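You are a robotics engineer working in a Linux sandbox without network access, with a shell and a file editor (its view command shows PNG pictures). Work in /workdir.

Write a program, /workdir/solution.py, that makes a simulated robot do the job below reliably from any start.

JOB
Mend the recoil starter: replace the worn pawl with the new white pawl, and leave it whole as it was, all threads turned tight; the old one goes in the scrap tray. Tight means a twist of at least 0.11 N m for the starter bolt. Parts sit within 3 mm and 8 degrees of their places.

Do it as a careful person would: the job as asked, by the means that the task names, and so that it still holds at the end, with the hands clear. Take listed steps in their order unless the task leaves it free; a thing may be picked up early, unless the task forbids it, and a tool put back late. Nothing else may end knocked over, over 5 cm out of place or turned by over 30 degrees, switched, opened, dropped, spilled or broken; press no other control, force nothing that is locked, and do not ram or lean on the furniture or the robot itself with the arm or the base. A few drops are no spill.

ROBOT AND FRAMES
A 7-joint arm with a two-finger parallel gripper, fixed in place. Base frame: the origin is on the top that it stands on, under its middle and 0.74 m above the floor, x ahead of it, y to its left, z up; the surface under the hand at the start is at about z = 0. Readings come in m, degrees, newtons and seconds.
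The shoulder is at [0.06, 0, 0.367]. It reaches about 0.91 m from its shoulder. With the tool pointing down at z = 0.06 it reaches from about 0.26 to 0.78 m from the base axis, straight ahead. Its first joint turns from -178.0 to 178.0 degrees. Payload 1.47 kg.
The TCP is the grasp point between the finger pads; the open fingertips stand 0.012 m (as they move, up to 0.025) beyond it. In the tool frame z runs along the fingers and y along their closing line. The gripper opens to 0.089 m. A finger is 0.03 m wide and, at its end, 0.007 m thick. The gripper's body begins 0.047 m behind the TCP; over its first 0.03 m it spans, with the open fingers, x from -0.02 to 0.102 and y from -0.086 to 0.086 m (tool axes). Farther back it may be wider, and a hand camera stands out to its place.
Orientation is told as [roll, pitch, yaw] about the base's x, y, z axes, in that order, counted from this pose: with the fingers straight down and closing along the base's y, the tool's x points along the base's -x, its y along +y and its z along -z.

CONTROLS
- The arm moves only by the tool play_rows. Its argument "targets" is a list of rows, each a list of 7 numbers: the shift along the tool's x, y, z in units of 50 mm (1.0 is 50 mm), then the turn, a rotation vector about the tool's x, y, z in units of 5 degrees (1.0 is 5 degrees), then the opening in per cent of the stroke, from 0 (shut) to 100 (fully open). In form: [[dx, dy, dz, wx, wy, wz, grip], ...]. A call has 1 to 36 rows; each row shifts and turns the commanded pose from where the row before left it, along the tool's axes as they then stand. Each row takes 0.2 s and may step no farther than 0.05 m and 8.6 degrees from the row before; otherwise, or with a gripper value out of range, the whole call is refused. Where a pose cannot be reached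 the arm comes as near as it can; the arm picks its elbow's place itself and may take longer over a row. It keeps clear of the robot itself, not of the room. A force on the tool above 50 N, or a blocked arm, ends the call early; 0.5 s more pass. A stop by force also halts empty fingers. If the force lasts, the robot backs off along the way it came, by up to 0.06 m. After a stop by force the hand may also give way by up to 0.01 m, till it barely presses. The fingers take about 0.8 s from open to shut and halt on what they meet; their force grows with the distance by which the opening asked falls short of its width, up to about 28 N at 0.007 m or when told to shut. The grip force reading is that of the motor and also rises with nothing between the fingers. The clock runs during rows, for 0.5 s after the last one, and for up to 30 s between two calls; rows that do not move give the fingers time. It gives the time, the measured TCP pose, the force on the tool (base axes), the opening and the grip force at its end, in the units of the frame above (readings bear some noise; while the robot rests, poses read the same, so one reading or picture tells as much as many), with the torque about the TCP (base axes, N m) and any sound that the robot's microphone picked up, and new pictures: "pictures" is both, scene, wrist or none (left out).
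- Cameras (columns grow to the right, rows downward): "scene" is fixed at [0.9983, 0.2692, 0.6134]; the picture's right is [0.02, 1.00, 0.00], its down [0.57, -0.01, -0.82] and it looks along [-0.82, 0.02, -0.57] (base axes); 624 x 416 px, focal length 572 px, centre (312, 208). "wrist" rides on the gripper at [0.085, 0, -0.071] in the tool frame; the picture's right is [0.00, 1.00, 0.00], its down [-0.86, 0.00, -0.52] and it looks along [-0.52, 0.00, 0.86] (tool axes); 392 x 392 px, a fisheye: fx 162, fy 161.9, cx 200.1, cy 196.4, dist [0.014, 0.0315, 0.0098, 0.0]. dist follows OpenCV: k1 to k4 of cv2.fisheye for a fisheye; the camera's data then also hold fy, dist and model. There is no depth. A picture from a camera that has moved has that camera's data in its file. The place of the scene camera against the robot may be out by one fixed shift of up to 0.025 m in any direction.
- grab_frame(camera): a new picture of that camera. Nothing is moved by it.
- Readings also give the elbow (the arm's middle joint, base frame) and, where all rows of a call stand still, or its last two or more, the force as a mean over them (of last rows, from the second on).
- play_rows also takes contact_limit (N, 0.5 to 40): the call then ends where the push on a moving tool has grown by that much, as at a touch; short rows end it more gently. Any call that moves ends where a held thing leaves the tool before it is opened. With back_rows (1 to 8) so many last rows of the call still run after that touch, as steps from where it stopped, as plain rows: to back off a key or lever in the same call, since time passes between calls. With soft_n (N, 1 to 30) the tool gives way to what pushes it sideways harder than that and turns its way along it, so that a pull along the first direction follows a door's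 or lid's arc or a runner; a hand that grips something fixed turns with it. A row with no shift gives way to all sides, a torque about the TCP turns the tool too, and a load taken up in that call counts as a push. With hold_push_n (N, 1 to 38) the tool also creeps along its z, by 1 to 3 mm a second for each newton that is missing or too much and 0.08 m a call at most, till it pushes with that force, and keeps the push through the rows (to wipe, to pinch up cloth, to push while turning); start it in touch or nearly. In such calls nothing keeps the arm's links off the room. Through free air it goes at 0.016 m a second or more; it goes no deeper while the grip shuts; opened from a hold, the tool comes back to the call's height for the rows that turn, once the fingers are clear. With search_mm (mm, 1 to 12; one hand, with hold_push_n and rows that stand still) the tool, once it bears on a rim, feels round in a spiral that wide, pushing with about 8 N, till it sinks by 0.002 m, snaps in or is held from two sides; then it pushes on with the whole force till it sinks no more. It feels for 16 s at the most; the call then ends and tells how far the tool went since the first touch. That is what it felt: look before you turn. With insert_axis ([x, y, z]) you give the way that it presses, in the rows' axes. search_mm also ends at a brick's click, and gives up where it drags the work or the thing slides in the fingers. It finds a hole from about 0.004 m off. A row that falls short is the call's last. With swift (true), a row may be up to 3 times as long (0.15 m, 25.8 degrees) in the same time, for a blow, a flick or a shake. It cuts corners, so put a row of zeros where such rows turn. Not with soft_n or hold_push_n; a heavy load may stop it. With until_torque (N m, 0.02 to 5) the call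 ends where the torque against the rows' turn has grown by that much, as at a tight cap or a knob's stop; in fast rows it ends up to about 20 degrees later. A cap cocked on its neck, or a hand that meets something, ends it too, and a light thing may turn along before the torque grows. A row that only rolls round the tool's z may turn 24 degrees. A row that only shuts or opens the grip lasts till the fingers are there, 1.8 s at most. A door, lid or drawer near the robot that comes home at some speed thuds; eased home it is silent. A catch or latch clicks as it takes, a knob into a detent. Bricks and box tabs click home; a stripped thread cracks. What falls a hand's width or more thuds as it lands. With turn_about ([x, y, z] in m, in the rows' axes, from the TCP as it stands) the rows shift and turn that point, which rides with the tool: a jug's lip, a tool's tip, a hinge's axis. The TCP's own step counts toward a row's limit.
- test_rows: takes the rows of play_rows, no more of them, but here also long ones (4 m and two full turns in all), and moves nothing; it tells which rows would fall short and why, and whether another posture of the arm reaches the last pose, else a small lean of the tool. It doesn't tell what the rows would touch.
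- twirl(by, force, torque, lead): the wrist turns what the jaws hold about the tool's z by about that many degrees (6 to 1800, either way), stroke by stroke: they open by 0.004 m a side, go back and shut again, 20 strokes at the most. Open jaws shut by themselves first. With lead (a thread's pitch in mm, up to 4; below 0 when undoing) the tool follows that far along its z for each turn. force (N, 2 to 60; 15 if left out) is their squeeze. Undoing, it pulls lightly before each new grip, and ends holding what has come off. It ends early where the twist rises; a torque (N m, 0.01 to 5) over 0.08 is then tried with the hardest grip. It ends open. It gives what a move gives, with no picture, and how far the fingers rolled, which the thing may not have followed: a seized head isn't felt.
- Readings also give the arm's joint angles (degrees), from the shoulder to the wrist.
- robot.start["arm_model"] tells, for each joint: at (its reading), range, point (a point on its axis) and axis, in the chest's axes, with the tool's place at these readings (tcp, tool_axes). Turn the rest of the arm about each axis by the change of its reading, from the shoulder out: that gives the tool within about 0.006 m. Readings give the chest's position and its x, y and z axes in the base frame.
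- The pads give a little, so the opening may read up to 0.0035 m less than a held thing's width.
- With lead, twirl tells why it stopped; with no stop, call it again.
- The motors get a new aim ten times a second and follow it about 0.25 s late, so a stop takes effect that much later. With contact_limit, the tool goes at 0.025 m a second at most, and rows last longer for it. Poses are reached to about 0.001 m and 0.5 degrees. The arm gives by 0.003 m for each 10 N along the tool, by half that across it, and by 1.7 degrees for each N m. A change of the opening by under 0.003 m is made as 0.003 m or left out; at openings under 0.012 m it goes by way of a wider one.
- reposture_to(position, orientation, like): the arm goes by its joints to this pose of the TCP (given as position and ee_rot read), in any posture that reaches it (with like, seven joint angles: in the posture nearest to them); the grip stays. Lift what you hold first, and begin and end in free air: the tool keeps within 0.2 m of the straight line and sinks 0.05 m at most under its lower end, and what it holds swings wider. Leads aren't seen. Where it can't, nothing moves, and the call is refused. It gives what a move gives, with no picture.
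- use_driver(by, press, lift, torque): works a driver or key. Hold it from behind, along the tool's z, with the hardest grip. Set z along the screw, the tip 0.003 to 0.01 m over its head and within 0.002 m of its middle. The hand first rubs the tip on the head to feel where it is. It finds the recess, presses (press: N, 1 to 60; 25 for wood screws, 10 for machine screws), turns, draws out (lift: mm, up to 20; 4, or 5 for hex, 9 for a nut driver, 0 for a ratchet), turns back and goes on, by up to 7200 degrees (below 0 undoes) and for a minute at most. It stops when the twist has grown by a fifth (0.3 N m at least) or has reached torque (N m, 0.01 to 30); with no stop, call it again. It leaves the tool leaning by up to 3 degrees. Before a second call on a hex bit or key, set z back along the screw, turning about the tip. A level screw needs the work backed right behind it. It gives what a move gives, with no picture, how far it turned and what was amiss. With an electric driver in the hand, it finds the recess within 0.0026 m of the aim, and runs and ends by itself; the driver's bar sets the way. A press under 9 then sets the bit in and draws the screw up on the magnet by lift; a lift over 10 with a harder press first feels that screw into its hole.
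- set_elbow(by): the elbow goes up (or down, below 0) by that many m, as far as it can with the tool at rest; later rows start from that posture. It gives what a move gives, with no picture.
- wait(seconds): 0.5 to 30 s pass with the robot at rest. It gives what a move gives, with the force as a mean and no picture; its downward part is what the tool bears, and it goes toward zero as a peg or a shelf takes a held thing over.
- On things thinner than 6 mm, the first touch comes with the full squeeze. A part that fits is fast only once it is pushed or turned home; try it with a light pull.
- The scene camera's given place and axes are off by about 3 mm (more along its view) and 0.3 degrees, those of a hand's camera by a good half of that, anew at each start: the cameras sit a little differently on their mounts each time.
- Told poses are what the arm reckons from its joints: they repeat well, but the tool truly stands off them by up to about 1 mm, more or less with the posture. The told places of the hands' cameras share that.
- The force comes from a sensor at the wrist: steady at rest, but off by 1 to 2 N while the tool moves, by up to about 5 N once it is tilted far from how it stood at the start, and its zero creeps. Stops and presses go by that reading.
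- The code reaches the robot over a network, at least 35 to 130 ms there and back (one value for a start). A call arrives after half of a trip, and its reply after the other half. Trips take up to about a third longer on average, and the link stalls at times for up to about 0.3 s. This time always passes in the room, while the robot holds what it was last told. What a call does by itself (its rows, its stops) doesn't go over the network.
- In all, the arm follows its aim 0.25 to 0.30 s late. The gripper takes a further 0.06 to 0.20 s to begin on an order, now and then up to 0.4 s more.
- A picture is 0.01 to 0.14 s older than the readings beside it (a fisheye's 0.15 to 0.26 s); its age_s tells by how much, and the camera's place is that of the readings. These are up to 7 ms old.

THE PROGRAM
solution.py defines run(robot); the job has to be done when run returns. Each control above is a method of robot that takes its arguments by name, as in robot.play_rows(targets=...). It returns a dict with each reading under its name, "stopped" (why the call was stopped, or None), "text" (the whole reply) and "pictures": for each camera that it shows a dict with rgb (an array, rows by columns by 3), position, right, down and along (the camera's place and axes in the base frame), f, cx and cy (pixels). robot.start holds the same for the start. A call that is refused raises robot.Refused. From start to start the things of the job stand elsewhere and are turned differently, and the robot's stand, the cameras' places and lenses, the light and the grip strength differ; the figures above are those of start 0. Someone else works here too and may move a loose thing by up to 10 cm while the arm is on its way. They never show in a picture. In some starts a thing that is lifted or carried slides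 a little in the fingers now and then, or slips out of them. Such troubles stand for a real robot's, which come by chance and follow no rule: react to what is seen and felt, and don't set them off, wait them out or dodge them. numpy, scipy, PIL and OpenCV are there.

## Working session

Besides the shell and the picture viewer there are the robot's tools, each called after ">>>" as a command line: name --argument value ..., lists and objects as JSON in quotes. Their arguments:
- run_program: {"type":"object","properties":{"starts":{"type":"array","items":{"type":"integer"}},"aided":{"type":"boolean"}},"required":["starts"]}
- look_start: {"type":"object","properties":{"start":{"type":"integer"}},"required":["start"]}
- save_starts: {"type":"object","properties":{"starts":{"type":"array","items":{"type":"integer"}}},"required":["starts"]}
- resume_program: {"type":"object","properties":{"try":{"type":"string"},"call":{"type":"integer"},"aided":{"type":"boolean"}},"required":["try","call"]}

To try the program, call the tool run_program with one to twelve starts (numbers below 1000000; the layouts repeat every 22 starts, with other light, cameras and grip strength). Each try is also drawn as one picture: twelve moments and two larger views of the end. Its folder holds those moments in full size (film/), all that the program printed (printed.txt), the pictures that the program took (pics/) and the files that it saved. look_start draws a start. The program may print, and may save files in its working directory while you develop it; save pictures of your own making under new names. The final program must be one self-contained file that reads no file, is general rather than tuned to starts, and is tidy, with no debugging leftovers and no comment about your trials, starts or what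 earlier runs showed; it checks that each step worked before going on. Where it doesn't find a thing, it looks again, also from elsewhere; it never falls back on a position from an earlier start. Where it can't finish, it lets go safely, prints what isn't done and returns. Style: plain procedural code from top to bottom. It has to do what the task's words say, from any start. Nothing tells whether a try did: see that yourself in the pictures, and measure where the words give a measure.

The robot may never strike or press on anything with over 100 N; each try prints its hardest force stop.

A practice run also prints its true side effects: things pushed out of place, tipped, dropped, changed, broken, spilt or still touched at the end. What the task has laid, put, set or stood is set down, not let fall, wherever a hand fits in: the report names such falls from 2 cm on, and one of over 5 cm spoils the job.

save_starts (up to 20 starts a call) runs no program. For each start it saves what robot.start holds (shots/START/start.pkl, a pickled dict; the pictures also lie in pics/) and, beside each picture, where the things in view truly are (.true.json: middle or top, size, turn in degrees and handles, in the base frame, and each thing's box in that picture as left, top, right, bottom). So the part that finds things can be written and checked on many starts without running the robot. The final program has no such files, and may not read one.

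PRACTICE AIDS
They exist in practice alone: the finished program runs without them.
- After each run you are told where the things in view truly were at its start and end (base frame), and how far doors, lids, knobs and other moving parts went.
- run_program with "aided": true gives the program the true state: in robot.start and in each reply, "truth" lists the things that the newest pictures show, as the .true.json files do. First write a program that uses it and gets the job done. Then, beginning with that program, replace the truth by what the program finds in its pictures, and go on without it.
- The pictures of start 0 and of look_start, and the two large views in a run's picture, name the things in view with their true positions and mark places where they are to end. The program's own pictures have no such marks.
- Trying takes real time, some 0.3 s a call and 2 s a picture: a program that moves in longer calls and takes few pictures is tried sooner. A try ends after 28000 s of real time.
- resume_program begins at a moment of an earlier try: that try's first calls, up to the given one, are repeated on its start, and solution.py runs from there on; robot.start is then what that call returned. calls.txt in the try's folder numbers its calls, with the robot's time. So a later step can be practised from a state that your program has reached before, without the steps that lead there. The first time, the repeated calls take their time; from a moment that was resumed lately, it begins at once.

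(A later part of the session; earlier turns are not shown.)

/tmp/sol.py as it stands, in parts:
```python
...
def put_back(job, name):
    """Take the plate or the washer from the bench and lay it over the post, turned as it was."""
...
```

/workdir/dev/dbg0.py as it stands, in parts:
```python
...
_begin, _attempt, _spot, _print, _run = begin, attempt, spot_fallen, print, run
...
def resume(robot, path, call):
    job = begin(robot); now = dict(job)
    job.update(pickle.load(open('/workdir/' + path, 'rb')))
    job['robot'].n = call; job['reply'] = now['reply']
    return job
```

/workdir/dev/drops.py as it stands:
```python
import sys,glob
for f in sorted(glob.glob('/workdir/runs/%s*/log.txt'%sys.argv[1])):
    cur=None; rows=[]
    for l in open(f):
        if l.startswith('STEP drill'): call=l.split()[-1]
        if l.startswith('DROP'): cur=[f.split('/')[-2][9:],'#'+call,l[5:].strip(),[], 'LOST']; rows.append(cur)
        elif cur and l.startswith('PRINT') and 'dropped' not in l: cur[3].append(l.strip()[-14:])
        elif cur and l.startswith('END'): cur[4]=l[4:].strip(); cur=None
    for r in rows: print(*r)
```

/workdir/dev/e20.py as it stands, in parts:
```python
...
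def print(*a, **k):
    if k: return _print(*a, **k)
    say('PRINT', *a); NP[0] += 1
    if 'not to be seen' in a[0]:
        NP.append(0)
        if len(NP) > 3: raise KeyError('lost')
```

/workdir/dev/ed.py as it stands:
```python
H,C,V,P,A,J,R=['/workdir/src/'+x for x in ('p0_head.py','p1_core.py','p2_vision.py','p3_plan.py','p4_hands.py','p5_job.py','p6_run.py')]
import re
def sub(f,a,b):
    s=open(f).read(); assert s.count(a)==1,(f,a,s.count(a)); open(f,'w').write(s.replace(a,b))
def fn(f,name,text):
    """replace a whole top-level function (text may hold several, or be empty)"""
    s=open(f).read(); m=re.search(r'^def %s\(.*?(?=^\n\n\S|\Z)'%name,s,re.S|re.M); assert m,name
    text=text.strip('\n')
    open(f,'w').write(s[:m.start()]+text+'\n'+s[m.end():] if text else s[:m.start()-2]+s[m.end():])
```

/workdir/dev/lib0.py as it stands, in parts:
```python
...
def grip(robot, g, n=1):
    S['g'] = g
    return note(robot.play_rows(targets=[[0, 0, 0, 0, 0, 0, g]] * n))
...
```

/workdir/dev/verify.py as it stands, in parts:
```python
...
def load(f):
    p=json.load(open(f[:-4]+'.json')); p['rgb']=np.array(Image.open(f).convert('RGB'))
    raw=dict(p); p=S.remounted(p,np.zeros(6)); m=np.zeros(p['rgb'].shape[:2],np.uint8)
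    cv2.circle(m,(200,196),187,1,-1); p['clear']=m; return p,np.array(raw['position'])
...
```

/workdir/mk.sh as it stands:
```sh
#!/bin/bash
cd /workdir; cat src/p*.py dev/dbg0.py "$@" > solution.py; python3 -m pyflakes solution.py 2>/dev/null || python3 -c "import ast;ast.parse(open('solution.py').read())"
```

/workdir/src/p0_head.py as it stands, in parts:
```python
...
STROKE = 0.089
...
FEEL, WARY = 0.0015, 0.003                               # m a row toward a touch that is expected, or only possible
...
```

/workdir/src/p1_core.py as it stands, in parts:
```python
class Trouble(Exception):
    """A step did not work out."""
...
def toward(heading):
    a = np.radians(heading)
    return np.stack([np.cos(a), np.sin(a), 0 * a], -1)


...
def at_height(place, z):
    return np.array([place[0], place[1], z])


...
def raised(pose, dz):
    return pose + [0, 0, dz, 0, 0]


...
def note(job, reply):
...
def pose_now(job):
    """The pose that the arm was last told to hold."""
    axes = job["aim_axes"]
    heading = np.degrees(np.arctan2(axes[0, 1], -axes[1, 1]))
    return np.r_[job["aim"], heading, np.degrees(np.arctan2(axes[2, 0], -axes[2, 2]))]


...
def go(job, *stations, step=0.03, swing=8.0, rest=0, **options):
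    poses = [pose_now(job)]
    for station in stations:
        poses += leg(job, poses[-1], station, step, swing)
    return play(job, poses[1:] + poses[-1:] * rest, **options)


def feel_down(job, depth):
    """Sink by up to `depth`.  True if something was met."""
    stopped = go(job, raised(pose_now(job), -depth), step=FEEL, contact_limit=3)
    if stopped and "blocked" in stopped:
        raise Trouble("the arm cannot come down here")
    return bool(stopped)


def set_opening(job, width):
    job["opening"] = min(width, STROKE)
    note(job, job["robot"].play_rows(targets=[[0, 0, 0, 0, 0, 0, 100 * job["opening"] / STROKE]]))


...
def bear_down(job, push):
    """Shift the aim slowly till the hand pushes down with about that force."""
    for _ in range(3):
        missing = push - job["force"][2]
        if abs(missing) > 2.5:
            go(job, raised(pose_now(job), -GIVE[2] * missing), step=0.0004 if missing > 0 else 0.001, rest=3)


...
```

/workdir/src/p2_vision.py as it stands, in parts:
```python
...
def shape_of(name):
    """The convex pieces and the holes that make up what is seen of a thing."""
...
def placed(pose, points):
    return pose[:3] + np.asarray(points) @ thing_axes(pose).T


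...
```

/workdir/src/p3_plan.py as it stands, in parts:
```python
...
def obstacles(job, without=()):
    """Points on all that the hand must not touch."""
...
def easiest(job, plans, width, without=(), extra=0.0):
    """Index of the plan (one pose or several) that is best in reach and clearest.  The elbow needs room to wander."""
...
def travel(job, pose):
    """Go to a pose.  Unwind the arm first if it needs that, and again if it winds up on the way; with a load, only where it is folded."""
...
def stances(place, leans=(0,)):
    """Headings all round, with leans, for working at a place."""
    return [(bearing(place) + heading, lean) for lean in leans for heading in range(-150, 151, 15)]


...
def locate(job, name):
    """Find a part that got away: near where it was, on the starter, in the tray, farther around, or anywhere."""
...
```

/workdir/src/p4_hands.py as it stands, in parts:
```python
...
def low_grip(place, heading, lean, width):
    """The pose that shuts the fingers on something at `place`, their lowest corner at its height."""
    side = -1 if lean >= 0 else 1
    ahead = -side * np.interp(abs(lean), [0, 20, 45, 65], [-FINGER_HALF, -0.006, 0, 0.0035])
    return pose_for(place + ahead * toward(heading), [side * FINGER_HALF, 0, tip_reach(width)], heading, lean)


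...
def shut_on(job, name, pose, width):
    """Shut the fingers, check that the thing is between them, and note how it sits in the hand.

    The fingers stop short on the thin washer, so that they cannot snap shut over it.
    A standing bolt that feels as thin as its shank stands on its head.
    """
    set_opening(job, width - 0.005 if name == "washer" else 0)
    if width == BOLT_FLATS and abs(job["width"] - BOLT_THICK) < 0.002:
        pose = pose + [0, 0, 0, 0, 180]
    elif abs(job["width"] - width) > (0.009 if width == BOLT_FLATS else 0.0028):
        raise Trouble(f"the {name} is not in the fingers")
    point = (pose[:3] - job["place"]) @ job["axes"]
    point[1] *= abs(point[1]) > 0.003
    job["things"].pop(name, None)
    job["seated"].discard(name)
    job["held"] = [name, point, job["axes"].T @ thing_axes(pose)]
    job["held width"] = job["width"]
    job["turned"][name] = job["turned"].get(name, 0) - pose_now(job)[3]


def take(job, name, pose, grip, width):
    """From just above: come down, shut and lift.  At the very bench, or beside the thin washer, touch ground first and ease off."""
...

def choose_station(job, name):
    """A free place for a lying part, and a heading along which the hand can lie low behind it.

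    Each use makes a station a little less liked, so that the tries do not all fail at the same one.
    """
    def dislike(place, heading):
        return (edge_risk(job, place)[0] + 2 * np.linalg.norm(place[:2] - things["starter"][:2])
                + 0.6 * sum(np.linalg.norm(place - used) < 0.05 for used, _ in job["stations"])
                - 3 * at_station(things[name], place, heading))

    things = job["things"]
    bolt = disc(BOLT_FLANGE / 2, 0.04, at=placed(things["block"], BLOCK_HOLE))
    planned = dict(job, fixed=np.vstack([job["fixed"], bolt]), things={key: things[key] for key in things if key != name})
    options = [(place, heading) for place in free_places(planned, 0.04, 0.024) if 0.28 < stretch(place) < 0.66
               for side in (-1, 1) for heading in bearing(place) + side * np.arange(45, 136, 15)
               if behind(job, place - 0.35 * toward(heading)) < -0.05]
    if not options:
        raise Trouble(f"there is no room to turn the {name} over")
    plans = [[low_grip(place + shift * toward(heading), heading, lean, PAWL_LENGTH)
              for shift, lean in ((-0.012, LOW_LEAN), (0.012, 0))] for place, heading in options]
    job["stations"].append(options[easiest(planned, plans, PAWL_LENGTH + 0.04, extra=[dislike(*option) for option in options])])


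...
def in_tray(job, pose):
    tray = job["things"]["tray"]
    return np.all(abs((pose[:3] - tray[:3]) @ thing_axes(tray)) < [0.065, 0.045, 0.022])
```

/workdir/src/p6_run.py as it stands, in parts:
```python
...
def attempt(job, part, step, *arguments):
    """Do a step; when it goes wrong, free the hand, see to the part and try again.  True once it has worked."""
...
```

>>> run_program --starts '[2303,2307,2312,2316]' --aided true

```text
start 2303: the program ran to its end; ended at 542 s after 248 calls; force stops 0; side effects: st housing is still touched; picture: runs/070_start2303/film.png
truly, at the start (base frame, m): recoil starter middle [0.334, 0.089, 0.031], turned 3.0 degrees; white pawl middle [0.498, -0.085, 0.006], turned 100.0 degrees; guide plate middle [0.326, 0.088, 0.051], turned 3.0 degrees; brake washer middle [0.326, 0.088, 0.059], turned 3.0 degrees; starter bolt middle [0.326, 0.088, 0.057], turned 3.0 degrees; worn pawl middle [0.355, 0.101, 0.032], turned 3.0 degrees; scrap top [0.665, 0.133, 0.004], turned -5.0 degrees; starter leaflet middle [0.314, 0.403, 0.133], turned 1.0 degrees; scrap tray middle [0.665, 0.133, 0.015], turned -5.0 degrees; pawl block middle [0.532, -0.056, 0.008], turned -13.0 degrees
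truly, at the end (base frame, m): recoil starter middle [0.334, 0.088, 0.03], turned 3.0 degrees; white pawl middle [0.413, 0.233, 0.006], turned -102.0 degrees; guide plate middle [0.326, 0.088, 0.05], turned 3.0 degrees; brake washer middle [0.405, 0.048, 0.017], turned 46.0 degrees; starter bolt middle [0.53, -0.068, 0.022], turned -36.0 degrees; worn pawl middle [0.354, 0.101, 0.032], turned 3.0 degrees; scrap top [0.665, 0.133, 0.004], turned -5.0 degrees; pawl block middle [0.533, -0.056, 0.008], turned -13.0 degrees; scrap tray middle [0.665, 0.133, 0.015], turned -5.0 degrees; starter leaflet middle [0.314, 0.403, 0.133], turned 1.0 degrees
[9]

start 2307: the program ran to its end; ended at 575 s after 250 calls; force stops 0; side effects: none; picture: runs/070_start2307/film.png
truly, at the start (base frame, m): recoil starter middle [0.251, -0.116, 0.031], turned -51.0 degrees; white pawl middle [0.106, -0.294, 0.011], turned -124.0 degrees; guide plate middle [0.246, -0.109, 0.051], turned -51.0 degrees; brake washer middle [0.246, -0.109, 0.059], turned -51.0 degrees; starter bolt middle [0.246, -0.109, 0.057], turned -51.0 degrees; scrap top [0.419, -0.28, 0.004], turned -56.0 degrees; pawl block middle [0.286, -0.333, 0.008], turned -56.0 degrees; scrap tray middle [0.419, -0.28, 0.015], turned -56.0 degrees
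truly, at the end (base frame, m): recoil starter middle [0.251, -0.116, 0.031], turned -50.0 degrees; white pawl middle [0.218, -0.095, 0.032], turned 130.0 degrees; white pawl middle [0.213, -0.267, 0.006], turned 133.0 degrees; guide plate middle [0.246, -0.11, 0.051], turned -50.0 degrees; brake washer middle [0.153, -0.151, 0.003], turned -52.0 degrees; starter bolt middle [0.277, -0.339, 0.022], turned -86.0 degrees; scrap top [0.419, -0.28, 0.004], turned -56.0 degrees; pawl block middle [0.287, -0.333, 0.008], turned -56.0 degrees; scrap tray middle [0.419, -0.28, 0.015], turned -56.0 degrees; starter leaflet middle [0.421, 0.041, 0.133], turned -56.0 degrees
[9]

start 2312: the program ran to its end; ended at 1422 s after 691 calls; force stops 0; side effects: none; picture: runs/070_start2312/film.png
truly, at the start (base frame, m): recoil starter middle [0.305, 0.154, 0.031], turned -7.0 degrees; white pawl middle [0.589, 0.101, 0.011], turned 150.0 degrees; guide plate middle [0.297, 0.156, 0.051], turned -7.0 degrees; brake washer middle [0.297, 0.156, 0.059], turned -7.0 degrees; starter bolt middle [0.297, 0.156, 0.057], turned -7.0 degrees; worn pawl middle [0.328, 0.164, 0.032], turned -7.0 degrees; scrap top [0.598, 0.297, 0.004], turned 11.0 degrees; scrap tray middle [0.598, 0.297, 0.015], turned 11.0 degrees; starter leaflet middle [0.281, 0.461, 0.133], turned 27.0 degrees; pawl block middle [0.596, 0.154, 0.008], turned 11.0 degrees
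truly, at the end (base frame, m): recoil starter middle [0.304, 0.156, 0.031], turned -9.0 degrees; white pawl middle [0.491, 0.127, 0.006], turned -160.0 degrees; guide plate middle [0.296, 0.157, 0.051], turned -9.0 degrees; brake washer middle [0.297, 0.158, 0.06], turned -133.0 degrees; starter bolt middle [0.598, 0.142, 0.022], turned -14.0 degrees; worn pawl middle [0.327, 0.165, 0.032], turned -9.0 degrees; scrap top [0.598, 0.297, 0.004], turned 11.0 degrees; starter leaflet middle [0.281, 0.461, 0.133], turned 27.0 degrees; pawl block middle [0.596, 0.154, 0.008], turned 11.0 degrees; scrap tray middle [0.598, 0.297, 0.015], turned 11.0 degrees; length of timber middle [-0.149, 0.313, 0.019], turned 98.0 degrees
[0, 1, 0, 2, 0, 0, 0, 0, 0, 0]

start 2316: the program ran to its end; ended at 703 s after 328 calls; force stops 0; side effects: st housing is still touched; picture: runs/070_start2316/film.png
truly, at the start (base frame, m): recoil starter middle [0.295, 0.364, 0.031], turned -8.0 degrees; white pawl middle [0.256, 0.358, 0.032], turned 172.0 degrees; white pawl middle [0.602, 0.495, 0.011], turned 87.0 degrees; guide plate middle [0.287, 0.366, 0.051], turned -8.0 degrees; brake washer middle [0.287, 0.366, 0.059], turned -8.0 degrees; starter bolt middle [0.287, 0.366, 0.057], turned -8.0 degrees; scrap top [0.445, 0.586, 0.004], turned 37.0 degrees
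truly, at the end (base frame, m): recoil starter middle [0.295, 0.364, 0.031], turned -8.0 degrees; white pawl middle [0.494, 0.375, 0.006], turned -156.0 degrees; guide plate middle [0.287, 0.365, 0.051], turned -8.0 degrees; brake washer middle [0.32, 0.452, 0.016], turned -38.0 degrees; starter bolt middle [0.511, 0.446, 0.022], turned -44.0 degrees; scrap top [0.445, 0.586, 0.004], turned 37.0 degrees; pawl block middle [0.504, 0.456, 0.008], turned 36.0 degrees; scrap tray middle [0.445, 0.586, 0.015], turned 37.0 degrees; starter leaflet middle [0.007, 0.49, 0.133], turned 32.0 degrees
[9]
```

```bash
cd /workdir && python3 dev/drops.py 070 | cut -c1-300; for r in 2303 2307 2316; do echo == $r; grep -n "PRINT" runs/070_start$r/log.txt | cut -c1-200 | tail -11; done
```

```text
2303 #108 low 1 r 0.089 -> 0.088 z 0.017 tilt 76 ['ide the washer', 'ide the washer', 'ide the washer', 'ide the washer', 'ide the washer', 'ide the washer', 'ide the washer', 'ide the washer', 'ide the washer'] False 9 0.089 z 0.017 tilt 76
2312 #123 low 0 r 0.091 -> 0.097 z 0.003 tilt 0 [] True 0 0.001 z 0.060 tilt 0
2312 #178 low 0 r 0.094 -> 0.126 z 0.003 tilt 180 ['om the fingers'] True 1 0.001 z 0.060 tilt 180
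2312 #240 low 0 r 0.022 -> 0.055 z 0.034 tilt 153 [] True 0 0.001 z 0.060 tilt 180
2312 #292 low 1 r 0.093 -> 0.105 z 0.003 tilt 0 ['ide the washer', 'ide the washer'] True 2 0.001 z 0.060 tilt 0
2312 #373 low 0 r 0.089 -> 0.118 z 0.003 tilt 180 [] True 0 0.000 z 0.060 tilt 180
2312 #417 low 1 r 0.031 -> 0.050 z 0.039 tilt 139 [] True 0 0.000 z 0.060 tilt 180
2312 #472 low 1 r 0.092 -> 9.000 z 9.000 tilt 9 [] True 0 0.000 z 0.060 tilt 180
2312 #530 low 1 r 0.088 -> 0.090 z 0.032 tilt 173 [] True 0 0.001 z 0.060 tilt 180
2312 #584 low 1 r 0.055 -> 0.062 z 0.035 tilt 172 [] True 0 0.001 z 0.060 tilt 180
2312 #639 low 0 r 0.085 -> 0.102 z 0.003 tilt 0 [] True 0 0.001 z 0.060 tilt 0
2316 #125 low 1 r 0.092 -> 0.089 z 0.017 tilt 77 ['in the fingers', 'in the fingers', 'in the fingers', 'in the fingers', 'ide the washer', 'in the fingers', 'ide the washer', 'ide the washer', 'ide the washer'] False 9 0.093 z 0.016 tilt 90
== 2303
147:PRINT Trying again: dropped
168:PRINT Trying again: the fingers do not come down beside the washer
189:PRINT Trying again: the fingers do not come down beside the washer
210:PRINT Trying again: the fingers do not come down beside the washer
231:PRINT Trying again: the fingers do not come down beside the washer
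252:PRINT Trying again: the fingers do not come down beside the washer
273:PRINT Trying again: the fingers do not come down beside the washer
295:PRINT Trying again: the fingers do not come down beside the washer
316:PRINT Trying again: the fingers do not come down beside the washer
337:PRINT Trying again: the fingers do not come down beside the washer
== 2307
168:PRINT Trying again: a place is out of reach
178:PRINT Trying again: a place is out of reach
200:PRINT Trying again: a place is out of reach
217:PRINT Trying again: a place is out of reach
237:PRINT Trying again: a place is out of reach
255:PRINT Trying again: a place is out of reach
272:PRINT Trying again: a place is out of reach
296:PRINT Trying again: the fingers do not come down beside the washer
319:PRINT Trying again: the fingers do not come down beside the washer
339:PRINT Trying again: a place is out of reach
== 2316
171:PRINT Trying again: dropped
195:PRINT Trying again: the washer is not in the fingers
225:PRINT Trying again: the washer is not in the fingers
255:PRINT Trying again: the washer is not in the fingers
279:PRINT Trying again: the washer is not in the fingers
300:PRINT Trying again: the fingers do not come down beside the washer
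324:PRINT Trying again: the washer is not in the fingers
375:PRINT Trying again: the fingers do not come down beside the washer
408:PRINT Trying again: the fingers do not come down beside the washer
429:PRINT Trying again: the fingers do not come down beside the washer
```

```bash
cd /workdir && sed -n 140,202p runs/070_start2307/log.txt | sed 's/err \[[^]]*\]//; s/  */ /g' | cut -c1-200
```

```text
#114 shut_on bolt [ 0.2459 -0.1093 0.0746 128.9556 0. ] 0.0140
 #115 set_opening 250.5 [0.2459, -0.1093, 0.1048] [99. 0.] F [-0.3, -0.3, -0.1] M 0.0 w 0.0141 q [-7, -15, -35, 178, -32, 17, -109] 
 #116 play[5] 251.8 [0.2451, -0.1088, 0.1207] [99. 0.] F [-0.2, -0.3, -0.3] M 0.0 w 0.0141 q [-9, -23, -34, 179, -33, 24, -109] 
#116 hover block <lambda>
 #117 play 257.9 [0.2768, -0.3395, 0.1048] [-55.7 -0.1] F [-0.4, -0.2, -0.2] M 0.0 w 0.0141 q [-21, 18, -33, 142, 24, 25, -19] 
 #118 play[8] 259.5 [0.2775, -0.3395, 0.0928] [-55.7 -0.1] F [-0.7, 0.1, 0.4] M 0.0 w 0.0141 q [-23, 20, -31, 142, 26, 23, -21] 
 H bolt [ 0.2775 -0.3395 0.0626 -25.6441 -0.0501] [([0.278, -0.34, 0.058], -86.0, 0)]
 = hover [ 0.2863 -0.3326 0. 303.7622 0. ]
#119 fit_in [ 0.2763 -0.3393 0.0682 -55.723 -0.1 ] 0.0110
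 #120 play[4] 261.8 [0.2768, -0.3395, 0.0713] [-55.7 -0.1] F [-0.1, -0.5, -0.1] M 0.01 w 0.0141 q [-26, 24, -27, 141, 31, 21, -25] 
 #121 play[3] 264.9 [0.2768, -0.3394, 0.057] [-55.7 -0.1] F [-0.3, -0.6, 0.4] M 0.0 w 0.0141 q [-28, 26, -24, 140, 34, 19, -27] stopped in row 12: the force on the tool changed by as much as was ask
#121 let_go
 #122 set_opening 266.2 [0.2768, -0.3394, 0.0569] [-55.7 -0.1] F [-0.3, -0.2, 0.0] M 0.0 w 0.026 q [-28, 26, -24, 140, 34, 19, -27] 
 #123 play 267.4 [0.2764, -0.3383, 0.0817] [-55.7 -0.1] F [-0.3, -0.3, 0.0] M 0.0 w 0.026 q [-24, 22, -29, 142, 29, 22, -23] 
 T recoil starter [0.251, -0.116, 0.031] -50.0 0 [0.0, 0.061]
 T starter bolt [0.278, -0.34, 0.058] -86.0 0 [0.041, 0.075]
STEP drill call 123
 #124 set_opening 268.7 [0.2766, -0.3385, 0.0818] [-55.7 -0.1] F [-0.3, -0.4, 0.1] M 0.0 w 0.0473 q [-24, 22, -29, 141, 29, 22, -23] 
#124 hover starter <lambda>
 #125 play 272.4 [0.2456, -0.1093, 0.1173] [-30.4 0. ] F [-0.2, -0.6, 0.0] M 0.01 w 0.0473 q [-14, -21, -26, 179, -26, 21, 16] 
REPOSTURE [-14. -21. -26. 179. -26. 21. 16.] [-24. -20. -11. 180. -12. 20. 7.] None dev xy 1 z -0..0
 = hover [ 0.2453 -0.109 -0. 309.408 0. ]
#127 come_down washer [ 0.2453 -0.109 0.0817 -30.4702 0. ]
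 #128 play[4] 276.8 [0.2453, -0.109, 0.0809] [-30.5 -0. ] F [-0.2, -0.5, 0.4] M 0.0 w 0.0473 q [-23, -4, -11, 179, -11, 4, 7] 
#128 shut_on washer [ 0.2453 -0.109 0.057 309.408 0. ] 0.0330
 #129 set_opening 278.6 [0.2454, -0.109, 0.081] [-30.5 -0. ] F [-0.3, -0.4, 0.6] M 0.0 w 0.0336 q [-23, -4, -11, 179, -11, 4, 7] 
 #130 play[5] 280.5 [0.2454, -0.1091, 0.1073] [-30.5 -0. ] F [-0.4, -0.3, -0.2] M 0.0 w 0.0336 q [-24, -16, -11, 180, -12, 15, 7] 
 #131 play 283.6 [0.1522, -0.1509, 0.1066] [-30.5 -0. ] F [-0.3, -0.4, -0.1] M 0.0 w 0.0336 q [-15, -58, -83, 181, -83, 58, 16] 
PRINT Trying again: a place is out of reach
#131 free_hand
 #132 play[5] 285.4 [0.1519, -0.1508, 0.1149] [-30.5 0. ] F [-0.4, 0.0, 0.0] M 0.0 w 0.0336 q [-14, -81, -89, 181, -89, 81, 17] 
 #134 play[3] 295.3 [0.1515, -0.1515, 0.0547] [-30.5 0. ] F [-0.6, -0.6, 0.7] M -0.01 w 0.0336 q [-5, -75, -112, 177, -111, 74, 22] stopped in row 7: the force on the tool changed by as much as was as
 #135 set_opening 296.4 [0.1515, -0.1515, 0.0547] [-30.5 0. ] F [-0.3, -0.7, 0.1] M -0.01 w 0.042 q [-5, -75, -112, 177, -111, 74, 22] 
 #136 play[8] 299.4 [0.1516, -0.1507, 0.115] [-30.5 0. ] F [-0.1, -0.6, 0.0] M -0.01 w 0.042 q [-15, -80, -88, 181, -89, 80, 17] 
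#136 gather washer
 #137 set_opening 300.9 [0.1516, -0.1506, 0.1148] [-30.5 0. ] F [-0.1, -0.6, -0.1] M -0.01 w 0.0888 q [-15, -80, -88, 181, -89, 80, 17] 
#137 locate washer
 #138 play 301.8 [0.1516, -0.1506, 0.1157] [-30.3 -0. ] F [-0.1, -0.5, -0.1] M 0.0 w 0.0888 q [-15, -80, -88, 181, -88, 80, 17] 
PRINT Trying again: a place is out of reach
#138 free_hand
 #139 play[8] 302.7 [0.1518, -0.1505, 0.1168] [-30.3 -0. ] F [-0.1, -0.5, -0.1] M -0.01 w 0.0888 q [-15, -81, -88, 181, -88, 81, 17] 
 #140 play[4] 308.0 [0.1845, -0.2045, 0.1394] [-30.3 -0. ] F [-0.2, -0.4, -0.1] M -0.01 w 0.0888 q [6, -80, -83, 168, -81, 82, 24] 
#140 gather washer
 #141 set_opening 308.8 [0.1845, -0.2045, 0.1394] [-30.3 -0. ] F [-0.3, -0.3, -0.1] M -0.01 w 0.0888 q [6, -80, -83, 168, -81, 82, 24] 
#141 locate washer
 #142 play 312.2 [0.2663, -0.3648, 0.1798] [29.5 -0. ] F [-0.3, -0.5, 0.1] M -0.01 w 0.0888 q [38, -80, -84, 132, -79, 88, -39] 
REPOSTURE [ 53. -12. -114. 138. -18. 38. -76.] [-54. 5. -6. 138. 1. 37. -90.] None dev xy 19 z 0..49
 #145 play 321.5 [0.1566, -0.1706, 0.1096] [87.8 15. ] F [-0.1, 0.1, -0.5] M -0.01 w 0.0888 q [-49, -12, -19, 172, 5, 33, -159] 
 #147 play 324.9 [0.0781, -0.2224, 0.1097] [61.4 15. ] F [-0.1, 0.1, -0.1] M 0.0 w 0.0888 q [-61, -8, -30, 167, 6, 33, -158] 
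REPOSTURE [ -61. -8. -30. 167. 6. 33. -158.] [ -77. -7. -14. 167. 10. 33. -161.] None dev xy 1 z 0..0
 #150 play 329.3 [0.1716, -0.2636, 0.1291] [79.9 -0. ] F [-0.2, -0.8, 0.1] M 0.0 w 0.0888 q [-71, -8, 4, 166, 2, 22, -148] 
#151 spot_fallen washer . [ 0.1513 -0.1514 0.0307 -50.5917 -0.3161]
 T brake washer [0.153, -0.151, 0.003] -52.0 0 [0.0, 0.005]
 = spot_fallen ([ 0.1526 -0.1505 0.0019 59.9585 7.3 ], 0.8619)
 = locate [ 0.1526 -0.1505 0.0019 59.9585 7.3 ]
#151 hover starter <lambda>
 #152 play 336.9 [0.1716, -0.2636, 0.1291] [79.9 -0. ] F [-0.3, -0.9, -0.1] M 0.0 w 0.0888 q [-71, -8, 4, 166, 2, 22, -148] 
 = hover [ 0.2458 -0.1094 0.0013 309.2322 0. ]
 #154 set_opening 339.4 [0.1713, -0.2641, 0.129] [79.9 -0. ] F [-0.1, -0.5, 0.0] M -0.01 w 0.0447 q [-71, -8, 4, 166, 2, 22, -148] 
 #155 play 342.9 [0.1493, -0.1557, 0.1221] [60. 40.] F [0.4, 1.4, -0.5] M -0.03 w 0.0447 q [-69, 1, -15, 161, 27, 56, -167] 
PRINT Trying again: a place is out of reach
#155 free_hand
 #156 play[8] 344.3 [0.1487, -0.1561, 0.1392] [60. 40.] F [0.3, 1.6, -0.6] M -0.05 w 0.0451 q [-70, -4, -16, 161, 24, 59, -164] 
```

```bash
cd /workdir && for r in 2303 2316; do echo == $r; sed -n '/^DROP/,$p' runs/070_start$r/log.txt | grep -A4 "take washer\|T brake" | grep "take\|play\[3\]\|T brake\|shut_on\|set_opening.*w 0.02" | sed 's/err \[[^]]*\]//; s/ q \[[^]]*\]//; s/  */ /g' | cut -c1-150; done
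```

```text
== 2303
 T brake washer [0.405, 0.048, 0.017] 46.0 76 [-0.006, 0.039]
#133 take washer [ 0.4024 0.0483 0.0167 156.7435 76.9015] [ 0.4111 0.0446 0.0395 336.7435 0. ] 0.0330
 #134 play[3] 282.8 [0.4112, 0.0445, 0.0532] [-23.3 0. ] F [0.0, 0.3, 0.6] M 0.01 w 0.0452 stopped in row 16: the force on the tool changed by as much
 T brake washer [0.405, 0.048, 0.017] 46.0 76 [-0.006, 0.039]
#147 take washer [ 0.4023 0.0481 0.0171 156.4029 77.3587] [ 0.4023 0.0481 0.0423 336.4029 28. ] 0.0330
 #148 play[3] 316.9 [0.4032, 0.0481, 0.0522] [-23.6 28. ] F [0.7, -0.4, -0.3] M 0.02 w 0.0449 stopped in row 20: the force on the tool changed by as m
 T brake washer [0.405, 0.048, 0.017] 46.0 76 [-0.006, 0.039]
#161 take washer [ 0.4021 0.0481 0.0165 -23.157 -76.9611] [ 0.4108 0.0444 0.0393 -23.157 0. ] 0.0330
 #162 play[3] 347.5 [0.4106, 0.0446, 0.0533] [-23.2 0. ] F [0.2, 0.1, 0.4] M 0.01 w 0.0452 stopped in row 15: the force on the tool changed by as much
 T brake washer [0.405, 0.048, 0.017] 46.0 76 [-0.006, 0.039]
#175 take washer [ 0.402 0.0481 0.017 -23.056 -77.1385] [ 0.402 0.0481 0.0423 -23.056 28. ] 0.0330
 #176 play[3] 379.9 [0.4027, 0.0477, 0.0525] [-23.1 28. ] F [1.2, -0.9, -0.4] M 0.02 w 0.0456 stopped in row 19: the force on the tool changed by as m
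 T brake washer [0.405, 0.048, 0.017] 46.0 76 [-0.006, 0.039]
#189 take washer [ 0.4021 0.0482 0.0169 -23.2621 -77.1982] [0.4182 0.0489 0.0397 6.7379 0. ] 0.0330
 #190 play[3] 413.7 [0.4182, 0.0487, 0.0534] [6.7 0. ] F [0.5, -0.1, 0.2] M 0.01 w 0.0452 stopped in row 17: the force on the tool changed by as much 
 T brake washer [0.405, 0.048, 0.017] 46.0 76 [-0.006, 0.039]
#203 take washer [ 0.4025 0.0482 0.0173 -23.4128 -77.0128] [ 0.407 0.0463 0.0426 -23.4128 -28. ] 0.0330
 #204 play[3] 446.2 [0.4075, 0.0464, 0.0512] [-23.4 -28. ] F [0.6, -0.2, 0.1] M 0.01 w 0.0449 stopped in row 20: the force on the tool changed by as m
 T brake washer [0.405, 0.048, 0.017] 46.0 76 [-0.006, 0.039]
#218 take washer [ 0.4022 0.0481 0.0161 156.4859 76.9831] [ 0.398 0.0499 0.0389 336.4859 0. ] 0.0330
 #219 play[3] 478.0 [0.398, 0.05, 0.0535] [-23.5 0. ] F [0.3, -0.1, -0.2] M 0.0 w 0.0452 stopped in row 16: the force on the tool changed by as much a
 T brake washer [0.405, 0.048, 0.017] 46.0 76 [-0.006, 0.039]
#232 take washer [ 0.4023 0.048 0.0166 156.5436 77.0994] [ 0.4023 0.048 0.0419 336.5436 28. ] 0.0330
 #233 play[3] 509.9 [0.4032, 0.0477, 0.0501] [-23.5 28. ] F [0.2, -0.6, -0.5] M 0.03 w 0.0445 stopped in row 20: the force on the tool changed by as m
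 T brake washer [0.405, 0.048, 0.017] 46.0 76 [-0.006, 0.039]
#246 take washer [ 0.4022 0.0481 0.0161 -23.6986 -76.8786] [ 0.4173 0.0415 0.0389 -23.6986 0. ] 0.0330
 #247 play[3] 541.6 [0.4169, 0.041, 0.0503] [-23.7 0. ] F [-0.2, -0.2, -0.1] M 0.0 w 0.0452 stopped in row 18: the force on the tool changed by as muc
 T brake washer [0.405, 0.048, 0.017] 46.0 76 [-0.006, 0.039]
== 2316
 T brake washer [0.313, 0.45, 0.017] -14.0 77 [-0.006, 0.039]
#150 take washer [ 0.3108 0.4476 0.016 249.298 77.6379] [ 0.313 0.4638 0.0388 444.298 0. ] 0.0330
 #151 play[3] 322.2 [0.3132, 0.4639, 0.0334] [84.3 0. ] F [0.3, -0.4, 0.3] M -0.01 w 0.0452 
#152 shut_on washer [ 0.3108 0.4476 0.016 249.298 77.6379] 0.0330
 #153 set_opening 324.3 [0.3131, 0.4637, 0.0357] [84.3 0. ] F [0.2, -0.1, -0.2] M 0.0 w 0.0285 
 T brake washer [0.315, 0.452, 0.016] -27.0 90 [-0.006, 0.039]
 T brake washer [0.315, 0.452, 0.016] -27.0 90 [-0.006, 0.039]
#172 take washer [ 0.3162 0.4525 0.0124 60.9689 77.8312] [ 0.3148 0.4643 0.0352 90.9689 0. ] 0.0330
 #173 play[3] 369.0 [0.3143, 0.4645, 0.0298] [91. 0.] F [0.6, -0.1, -0.2] M 0.0 w 0.0445 
#174 shut_on washer [ 0.3162 0.4525 0.0124 60.9689 77.8312] 0.0330
 #175 set_opening 371.0 [0.3143, 0.4645, 0.0319] [91. 0.] F [0.4, -0.5, 0.0] M 0.0 w 0.0277 
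 T brake washer [0.317, 0.452, 0.016] -30.0 90 [-0.006, 0.039]
 T brake washer [0.317, 0.452, 0.016] -30.0 90 [-0.006, 0.039]
#194 take washer [ 0.3169 0.4537 0.0171 60.0609 86.9635] [ 0.3157 0.4656 0.0395 90.0609 0. ] 0.0330
 #195 play[3] 415.9 [0.3158, 0.466, 0.0332] [90.1 0. ] F [0.6, -0.4, 0.1] M 0.0 w 0.0448 
#196 shut_on washer [ 0.3169 0.4537 0.0171 60.0609 86.9635] 0.0330
 #197 set_opening 417.9 [0.3153, 0.4654, 0.0354] [90.1 0. ] F [0.6, -0.2, 0.0] M 0.0 w 0.0281 
 T brake washer [0.317, 0.452, 0.016] -32.0 90 [-0.006, 0.039]
#210 take washer [ 0.3176 0.4514 0.013 55.0439 74.1049] [ 0.3174 0.4634 0.0359 85.0439 0. ] 0.0330
 #211 play[3] 449.9 [0.3171, 0.4635, 0.0299] [85. 0.] F [0.3, -0.2, 0.0] M 0.01 w 0.0448 
#212 shut_on washer [ 0.3176 0.4514 0.013 55.0439 74.1049] 0.0330
 #213 set_opening 452.0 [0.3172, 0.4635, 0.0319] [85. 0.] F [0.6, -0.6, 0.0] M 0.0 w 0.0277 
 T brake washer [0.319, 0.452, 0.016] -35.0 90 [-0.006, 0.039]
#226 take washer [ 0.3168 0.4507 0.0177 51.4075 73.7953] [ 0.3169 0.4597 0.0406 81.4075 0. ] 0.0330
 #227 play[3] 482.1 [0.317, 0.4603, 0.0537] [81.4 0. ] F [0.0, 0.0, 0.9] M 0.0 w 0.0448 stopped in row 17: the force on the tool changed by as much as
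 T brake washer [0.319, 0.452, 0.016] -35.0 90 [-0.006, 0.039]
#240 take washer [ 0.3194 0.454 0.018 53.8258 90.1824] [ 0.3194 0.4659 0.0402 83.8258 0. ] 0.0330
 #241 play[3] 515.0 [0.3196, 0.4656, 0.0342] [83.8 -0. ] F [0.5, -0.1, 0.1] M 0.01 w 0.0452 
#242 shut_on washer [ 0.3194 0.454 0.018 53.8258 90.1824] 0.0330
 #243 set_opening 517.0 [0.3198, 0.4655, 0.0366] [83.8 -0. ] F [0.4, -0.2, 0.2] M 0.0 w 0.0285 
 T brake washer [0.32, 0.452, 0.016] -38.0 90 [-0.006, 0.039]
 T brake washer [0.32, 0.452, 0.016] -38.0 90 [-0.006, 0.039]
 T brake washer [0.32, 0.452, 0.016] -38.0 90 [-0.006, 0.039]
 T brake washer [0.32, 0.452, 0.016] -38.0 90 [-0.006, 0.039]
 T brake washer [0.32, 0.452, 0.016] -38.0 90 [-0.006, 0.039]
 T brake washer [0.32, 0.452, 0.016] -38.0 90 [-0.006, 0.039]
#286 take washer [ 0.3189 0.4519 0.0182 51.5484 80.3383] [ 0.3194 0.4638 0.0409 81.5484 0. ] 0.0330
 #287 play[3] 613.7 [0.32, 0.464, 0.0537] [81.5 0. ] F [0.4, -0.5, 0.8] M 0.0 w 0.0448 stopped in row 17: the force on the tool changed by as much as 
 T brake washer [0.32, 0.452, 0.016] -38.0 90 [-0.006, 0.039]
 T brake washer [0.32, 0.452, 0.016] -38.0 90 [-0.006, 0.039]
 T brake washer [0.32, 0.452, 0.016] -38.0 90 [-0.006, 0.039]
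#312 take washer [ 0.319 0.4519 0.0188 50.8604 80.3138] [ 0.3197 0.4638 0.0415 80.8604 0. ] 0.0330
 #313 play[3] 671.6 [0.3202, 0.4643, 0.0534] [80.9 -0. ] F [0.1, 0.0, 0.8] M 0.0 w 0.0452 stopped in row 18: the force on the tool changed by as much 
 T brake washer [0.32, 0.452, 0.016] -38.0 90 [-0.006, 0.039]
#326 take washer [ 0.3185 0.4519 0.0139 48.5139 74.3284] [ 0.3169 0.4501 0.0368 48.5139 0. ] 0.0330
 #327 play[3] 702.9 [0.3171, 0.4499, 0.0535] [48.5 0. ] F [0.2, -0.3, 0.8] M 0.0 w 0.0448 stopped in row 14: the force on the tool changed by as much 
 T brake washer [0.32, 0.452, 0.016] -38.0 90 [-0.006, 0.039]
```

```bash
cd /workdir && python3 - <<'E'
exec(open('/workdir/dev/ed.py').read())
sub(A,'''def choose_station(job, name):''','''def draw_clear(job, name):
    """Set the shut fingertips lightly on a part that they cannot get around, and draw it along the bench to where there is room."""
    pose, others = job["things"][name], obstacles(job, (name,))
    top = at_height(pose, placed(pose, np.vstack(shape_of(name)[0]))[:, 2].max())
    plans, extra = [], []
    for way in toward(np.arange(0.0, 360.0, 20)):
        room = sum(min(np.linalg.norm((others - top - out * way)[:, :2], axis=1).min(), 0.04) for out in (0.01, 0.02, 0.04))
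        for stance in stances(top, (0, -20, 20)):
            for out in (0, 0.007):
                plans.append([low_grip(top + (out + more) * way, *stance, 0) for more in (0, 0.04)])
                extra.append(abs(stance[1]) / 10 + 150 * out - 100 * room)
    start, end = plans[easiest(job, raised(np.array(plans), 0.003), 0, (name,), np.array(extra))]
    job["tried"].append(start)
    set_opening(job, 0)
    travel(job, raised(start, 0.035))
    if not feel_down(job, 0.045):
        raise Trouble(f"the {name} is not under the fingers")
    bear_down(job, 4)
    go(job, pose_now(job) + end - start, step=WARY, contact_limit=8)
    go(job, raised(pose_now(job), 0.04), step=0.01)


def choose_station(job, name):''')
sub(R,'''    job["seated"].discard(name)
    if np''','''    job["seated"].discard(name)
    failures = sum(np.linalg.norm(grip[:2] - pose[:2]) < 0.04 for grip in job["tried"])
    if failures % 3 == 2 and pose[2] < 0.021 and not in_tray(job, pose):
        draw_clear(job, name)
        set_opening(job, STROKE)
        pose = locate(job, name)
    if np''')
E
sed -n '/^def shape_of/,/^def thing_axes/p' src/p2_vision.py; ls dev; grep -n "STEP\|^DROP" runs/070_start2303/log.txt runs/070_start2316/log.txt; sed -n 140,150p runs/070_start2303/log.txt | cut -c1-150; sed -n 165,173p runs/070_start2316/log.txt | cut -c1-150
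```

```text
def shape_of(name):
    """The convex pieces and the holes that make up what is seen of a thing."""
    if name == "starter":
        lugs = [LUG_CIRCLE * toward(angle) for angle in LUG_ANGLES]
        ears = [np.vstack([disc(LUG_RADIUS, RIM_TOP, at=k * lug) for k in (0.8, 1)]) for lug in lugs]
        holes = [disc(RIM_INNER, RIM_TOP)] + [disc(LUG_HOLE, RIM_TOP, at=lug) for lug in lugs]
        return [disc(RIM_OUTER, RIM_TOP)] + ears, holes
    if "pawl" in name:
        faces = (-PAWL_THICK / 2, PAWL_THICK / 2)
        body = [disc(PAWL_WIDTH / 2, *faces, at=PEG_END), slab(PAWL_CORNERS, *faces)]
        peg = [disc(PEG_RADIUS, 0, PEG_END[2] + 0.002, at=PEG_END), disc(0.002, PEG_END[2], at=PEG_END)]
        return [np.vstack(body), np.vstack(peg)], []
    return {"tray": ([np.vstack([disc(0.01, 0.004, 0.03, at=corner) for corner in box(0.06, 0.04, 0)])], []),
            "block": ([box(0.026, 0.032, 0, BLOCK_TOP)], [disc(0.004, BLOCK_TOP, at=BLOCK_HOLE)]),
            "washer": ([disc(WASHER_WIDTH / 2, 0, WASHER_THICK)], []),
            "plate": ([disc(PLATE_RADIUS, 0.001, 0.003)], []),
            "bolt": ([disc(0.0077, 0, BOLT_HEAD), disc(BOLT_FLANGE / 2, 0, 0.002),
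                      disc(BOLT_THICK / 2, 0, -BOLT_SHANK)], [])}[name]


def thing_axes(pose):
dbg0.py
drops.py
e0.py
e1.py
e10.py
e108.py
e11.py
e12.py
e128.py
e13.py
e14.py
e15.py
e16.py
e17.py
e18.py
e19.py
e2.py
e20.py
e3.py
e4.py
e5.py
e6.py
e7.py
e8.py
e9.py
ed.py
elb.py
env.py
fit1.py
fit2.py
fitlib.py
kin.py
lib0.py
mos.py
nip.py
pecks.py
pk2.py
qs.py
qs2.py
slim.py
smoke.py
st.py
st2.py
stn.py
strip.py
t1.py
t10.py
t11.py
t12.py
t13.py
t14.py
t15.py
t16.py
t17.py
t18.py
t19.py
t2.py
t20.py
t21.py
t22.py
t23.py
t24.py
t25.py
t26.py
t3.py
t30.py
t31.py
t32.py
t33.py
t4.py
t5.py
t6.py
t7.py
t8.py
t9.py
v1.py
v2.py
verify.py
viz.py
runs/070_start2303/log.txt:1:STEP survey call 0
runs/070_start2303/log.txt:29:STEP lay_pawl_ready call 29
runs/070_start2303/log.txt:59:STEP stand_bolt call 46
runs/070_start2303/log.txt:133:STEP drill call 108
runs/070_start2303/log.txt:146:DROP low 1 r 0.089 -> 0.088 z 0.017 tilt 76
runs/070_start2316/log.txt:1:STEP survey call 0
runs/070_start2316/log.txt:30:STEP lay_pawl_ready call 31
runs/070_start2316/log.txt:81:STEP stand_bolt call 61
runs/070_start2316/log.txt:157:STEP drill call 125
runs/070_start2316/log.txt:170:DROP low 1 r 0.092 -> 0.089 z 0.017 tilt 77
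#112 shut_on washer [  0.3262   0.0872   0.0573 362.7866   0.    ] 0.0330
    #113 set_opening 238.4 [0.3255, 0.0877, 0.0818] [18.1  0. ] err [-0.7  0.4 -0.2] F [0.0, 0.1, 0.3] M 0.02 w 0.0341 q [6, 4, 10, 167, -6, 9, 4] 
    #114 play[5] 240.2 [0.3252, 0.0875, 0.108] [18.1  0. ] err [-0.8  0.2 -0. ] F [0.0, 0.4, -0.1] M 0.01 w 0.0341 q [7, -4, 12, 168, 2, 16, -1] 
    #115 play 242.1 [0.4218, 0.0437, 0.1072] [18.1  0. ] err [-0.4  0.2 -0.7] F [0.0, 0.2, 0.1] M 0.01 w 0.0341 q [0, 9, 6, 151, -3, 20, -9] 
    #116 play 244.5 [0.4229, 0.0436, 0.0647] [18.1  0. ] err [ 0.6  0.1 -0.2] F [0.3, 0.2, 0.1] M 0.01 w 0.0341 q [2, 18, 4, 150, -6, 12, -6] 
    #119 play 252.6 [0.4034, 0.0526, 0.1704] [18.1  0. ] err [-0.3  0.2  0.3] F [-0.1, 0.2, -0.2] M 0.01 w 0.0439 q [1, -6, 8, 154, 1, 32, -10] 
DROP low 1 r 0.089 -> 0.088 z 0.017 tilt 76
PRINT Trying again: dropped
#120 free_hand
    #121 play[8] 253.5 [0.4037, 0.0526, 0.1701] [18.1  0. ] err [-0.   0.2  0. ] F [0.2, 0.2, -0.1] M 0.01 w 0.0439 q [1, -6, 8, 153, 1, 33, -10] 
#121 gather washer
    #130 set_opening 278.0 [0.2867, 0.3653, 0.0819] [58.3 -0. ] err [ 0.4 -0.3  0.2] F [0.2, -0.2, 0.2] M 0.0 w 0.0334 q [63, 22, -4, 137, 5, 21, -3] 
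    #131 play[5] 279.8 [0.2865, 0.3649, 0.108] [58.3 -0. ] err [ 0.2 -0.6  0.3] F [0.0, 0.0, 0.1] M -0.01 w 0.0334 q [63, 17, -5, 138, 4, 25, -3] 
    #132 play 281.6 [0.3152, 0.471, 0.108] [58.3 -0. ] err [-0.1  0.2  0.2] F [0.2, -0.2, -0.1] M 0.0 w 0.0334 q [64, 32, -3, 113, 3, 35, 1] 
    #133 play 284.0 [0.3155, 0.4711, 0.0644] [58.3 -0. ] err [ 0.2  0.3 -0.3] F [0.1, -0.2, 0.2] M -0.01 w 0.0334 q [64, 37, -2, 112, 3, 30, 1] 
    #136 play 292.0 [0.3097, 0.4507, 0.1691] [58.3 -0. ] err [-0.3 -0.7 -0.8] F [0.2, -0.4, -0.3] M 0.0 w 0.0445 q [63, 21, -2, 118, 1, 41, 2] 
DROP low 1 r 0.092 -> 0.089 z 0.017 tilt 77
PRINT Trying again: dropped
#137 free_hand
    #138 play[8] 292.9 [0.3098, 0.4512, 0.1695] [58.3 -0. ] err [-0.2 -0.2 -0.4] F [0.3, -0.3, 0.0] M -0.01 w 0.0445 q [63, 21, -2, 118, 2, 41, 2] 
```

```bash
cd /workdir && cat > dev/cases.py <<'E'
import glob,re,pickle,sys
cases=[]
for f in sorted(glob.glob('/workdir/runs/0[6-9]*/log.txt')):
    L=open(f).read().split('\n'); call=None
    for i,l in enumerate(L):
        if l.startswith('STEP drill'): call=l.split()[-1]
        if l.startswith('DROP') and call:
            m=re.match(r'\s+#(\d+) play\S* ([\d.]+) (\[.*?\])',L[i+3])
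            end=next((x for x in L[i:] if x.startswith('END')),'LOST')
            if m: cases.append(dict(t=f.split('/')[-2],call=int(m[1]),pos=eval(m[3]),job='runs/%s/job_%s.pkl'%(f.split('/')[-2],call),drop=l,end=end))
pickle.dump(cases,open('/workdir/keep/cases.pkl','wb'))
for c in cases:
    if not c['end'].startswith(('END True 0','END True 1')) and c['t']>=sys.argv[1]: print(c['t'],c['call'],c['drop'],c['end'])
E
python3 dev/cases.py 067; cat > dev/e21.py <<'E'

# resume a washer drop
def where(job):
    for cam in ('wrist', 'scene'):
        for t in job['robot'].grab_frame(camera=cam).get('truth') or []:
            if t['name'] == 'brake washer': return np.linalg.norm(t['centre'][:2] - job['things']['starter'][:2]), t['centre'][2], t['tilt']
    return 9, 9, 9
def _run(robot):
    c = min(pickle.load(open('/workdir/keep/cases.pkl', 'rb')), key=lambda c: np.linalg.norm(np.subtract(c['pos'], robot.start['position'])))
    job = resume(robot, c['job'], c['call']); note(job, robot.start); job['aim'], job['aim_axes'] = job['place'], job['axes']; job['opening'] = .0445
    job['seated'].discard('washer'); job['things']['washer'] = np.r_[job['place'][:2], .03, 0, 0]; job['turned'].setdefault('washer', 0); job['tried'] = []
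    calls = [0]
    def drill(job):
        calls[0] += 1
        if calls[0] == 1: raise Trouble('dropped')
        put_back(job, 'washer')
    _print(attempt(job, 'washer', drill), where(job))
E
./mk.sh dev/e21.py && ./ck | tail -3
```

```text
067_start2105 424 DROP low 0 r 0.088 -> 0.104 z 0.003 tilt 0 END False 9 0.155 z 0.003 tilt 0
067_start2107 187 DROP low 0 r 0.027 -> 0.055 z 0.034 tilt 30 END True 2 0.001 z 0.060 tilt 0
067_start2108 314 DROP low 0 r 0.086 -> 0.085 z 0.017 tilt 92 END False 9 0.084 z 0.017 tilt 92
067_start2119 349 DROP low 1 r 0.043 -> 0.088 z 0.017 tilt 77 END False 9 0.088 z 0.017 tilt 77
067_start2123 166 DROP low 1 r 0.091 -> 0.088 z 0.017 tilt 77 END False 9 0.087 z 0.017 tilt 77
068_start2205 134 DROP low 0 r 0.088 -> 0.102 z 0.003 tilt 180 END True 3 0.001 z 0.060 tilt 180
068_start2213 643 DROP low 0 r 0.084 -> 0.100 z 0.003 tilt 0 END True 2 0.001 z 0.060 tilt 0
068_start2219 391 DROP low 0 r 0.089 -> 9.000 z 9.000 tilt 9 END False 9 9.000 z 9.000 tilt 9
069_start2233 542 DROP low 0 r 0.090 -> 0.101 z 0.030 tilt 180 END True 4 0.000 z 0.060 tilt 180
069_start2237 231 DROP low 1 r 0.063 -> 0.066 z 0.032 tilt 169 END True 2 0.000 z 0.060 tilt 180
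069_start2237 324 DROP low 1 r 0.088 -> 0.088 z 0.017 tilt 105 END False 9 0.089 z 0.017 tilt 105
069_start2241 487 DROP low 0 r 0.054 -> 0.049 z 0.039 tilt 42 END True 2 0.001 z 0.060 tilt 0
069_start2241 608 DROP low 1 r 0.084 -> 9.000 z 9.000 tilt 9 END True 7 0.000 z 0.060 tilt 180
069_start2241 839 DROP low 1 r 0.016 -> 0.020 z 0.056 tilt 30 LOST
069_start2243 189 DROP low 0 r 0.087 -> 0.093 z 0.003 tilt 0 END False 9 0.093 z 0.003 tilt 0
070_start2303 121 DROP low 1 r 0.089 -> 0.088 z 0.017 tilt 76 END False 9 0.089 z 0.017 tilt 76
070_start2312 305 DROP low 1 r 0.093 -> 0.105 z 0.003 tilt 0 END True 2 0.001 z 0.060 tilt 0
070_start2316 138 DROP low 1 r 0.092 -> 0.089 z 0.017 tilt 77 END False 9 0.093 z 0.016 tilt 90
0.02434062957763672
[ 0.4823  0.15    0.0247 19.8537  0.    ]
smoke ok
```

>>> resume_program --try "070_start2303" --call 121 --aided true

```text
start 2303: the program ran to its end; ended at 448 s after 82 calls; force stops 0; side effects: none; picture: runs/071_start2303/film.png
truly, at the start (base frame, m): recoil starter middle [0.334, 0.089, 0.031], turned 3.0 degrees; white pawl middle [0.498, -0.085, 0.006], turned 100.0 degrees; guide plate middle [0.326, 0.088, 0.051], turned 3.0 degrees; brake washer middle [0.326, 0.088, 0.059], turned 3.0 degrees; starter bolt middle [0.326, 0.088, 0.057], turned 3.0 degrees; worn pawl middle [0.355, 0.101, 0.032], turned 3.0 degrees; scrap top [0.665, 0.133, 0.004], turned -5.0 degrees; starter leaflet middle [0.314, 0.403, 0.133], turned 1.0 degrees; scrap tray middle [0.665, 0.133, 0.015], turned -5.0 degrees; pawl block middle [0.532, -0.056, 0.008], turned -13.0 degrees
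truly, at the end (base frame, m): recoil starter middle [0.334, 0.088, 0.031], turned 3.0 degrees; white pawl middle [0.413, 0.233, 0.006], turned -102.0 degrees; guide plate middle [0.326, 0.088, 0.051], turned 3.0 degrees; brake washer middle [0.325, 0.088, 0.06], turned 96.0 degrees; starter bolt middle [0.53, -0.068, 0.022], turned -36.0 degrees; scrap top [0.665, 0.133, 0.004], turned -5.0 degrees; pawl block middle [0.533, -0.056, 0.008], turned -13.0 degrees; scrap tray middle [0.665, 0.133, 0.015], turned -5.0 degrees; starter leaflet middle [0.314, 0.403, 0.133], turned 1.0 degrees
Trying again: dropped
fingers do not come down beside the washer
fingers do not come down beside the washer
True (np.float64(0.0008123736029006669), 0.06, 180)
```

>>> resume_program --try "070_start2316" --call 138 --aided true

```text
start 2316: the program ran to its end; ended at 484 s after 90 calls; force stops 0; side effects: none; picture: runs/072_start2316/film.png
truly, at the start (base frame, m): recoil starter middle [0.295, 0.364, 0.031], turned -8.0 degrees; white pawl middle [0.256, 0.358, 0.032], turned 172.0 degrees; white pawl middle [0.602, 0.495, 0.011], turned 87.0 degrees; guide plate middle [0.287, 0.366, 0.051], turned -8.0 degrees; brake washer middle [0.287, 0.366, 0.059], turned -8.0 degrees; starter bolt middle [0.287, 0.366, 0.057], turned -8.0 degrees; scrap top [0.445, 0.586, 0.004], turned 37.0 degrees
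truly, at the end (base frame, m): recoil starter middle [0.295, 0.364, 0.031], turned -8.0 degrees; white pawl middle [0.257, 0.358, 0.032], turned 172.0 degrees; white pawl middle [0.494, 0.375, 0.006], turned -156.0 degrees; guide plate middle [0.287, 0.365, 0.051], turned -8.0 degrees; brake washer middle [0.287, 0.366, 0.06], turned -59.0 degrees; starter bolt middle [0.511, 0.446, 0.022], turned -44.0 degrees; scrap top [0.445, 0.586, 0.004], turned 37.0 degrees; pawl block middle [0.504, 0.456, 0.008], turned 36.0 degrees; scrap tray middle [0.445, 0.586, 0.015], turned 37.0 degrees; starter leaflet middle [0.007, 0.49, 0.133], turned 32.0 degrees
Trying again: dropped
washer is not in the fingers
fingers do not come down beside the washer
True (np.float64(0.000931583462063295), 0.06, 180)
```

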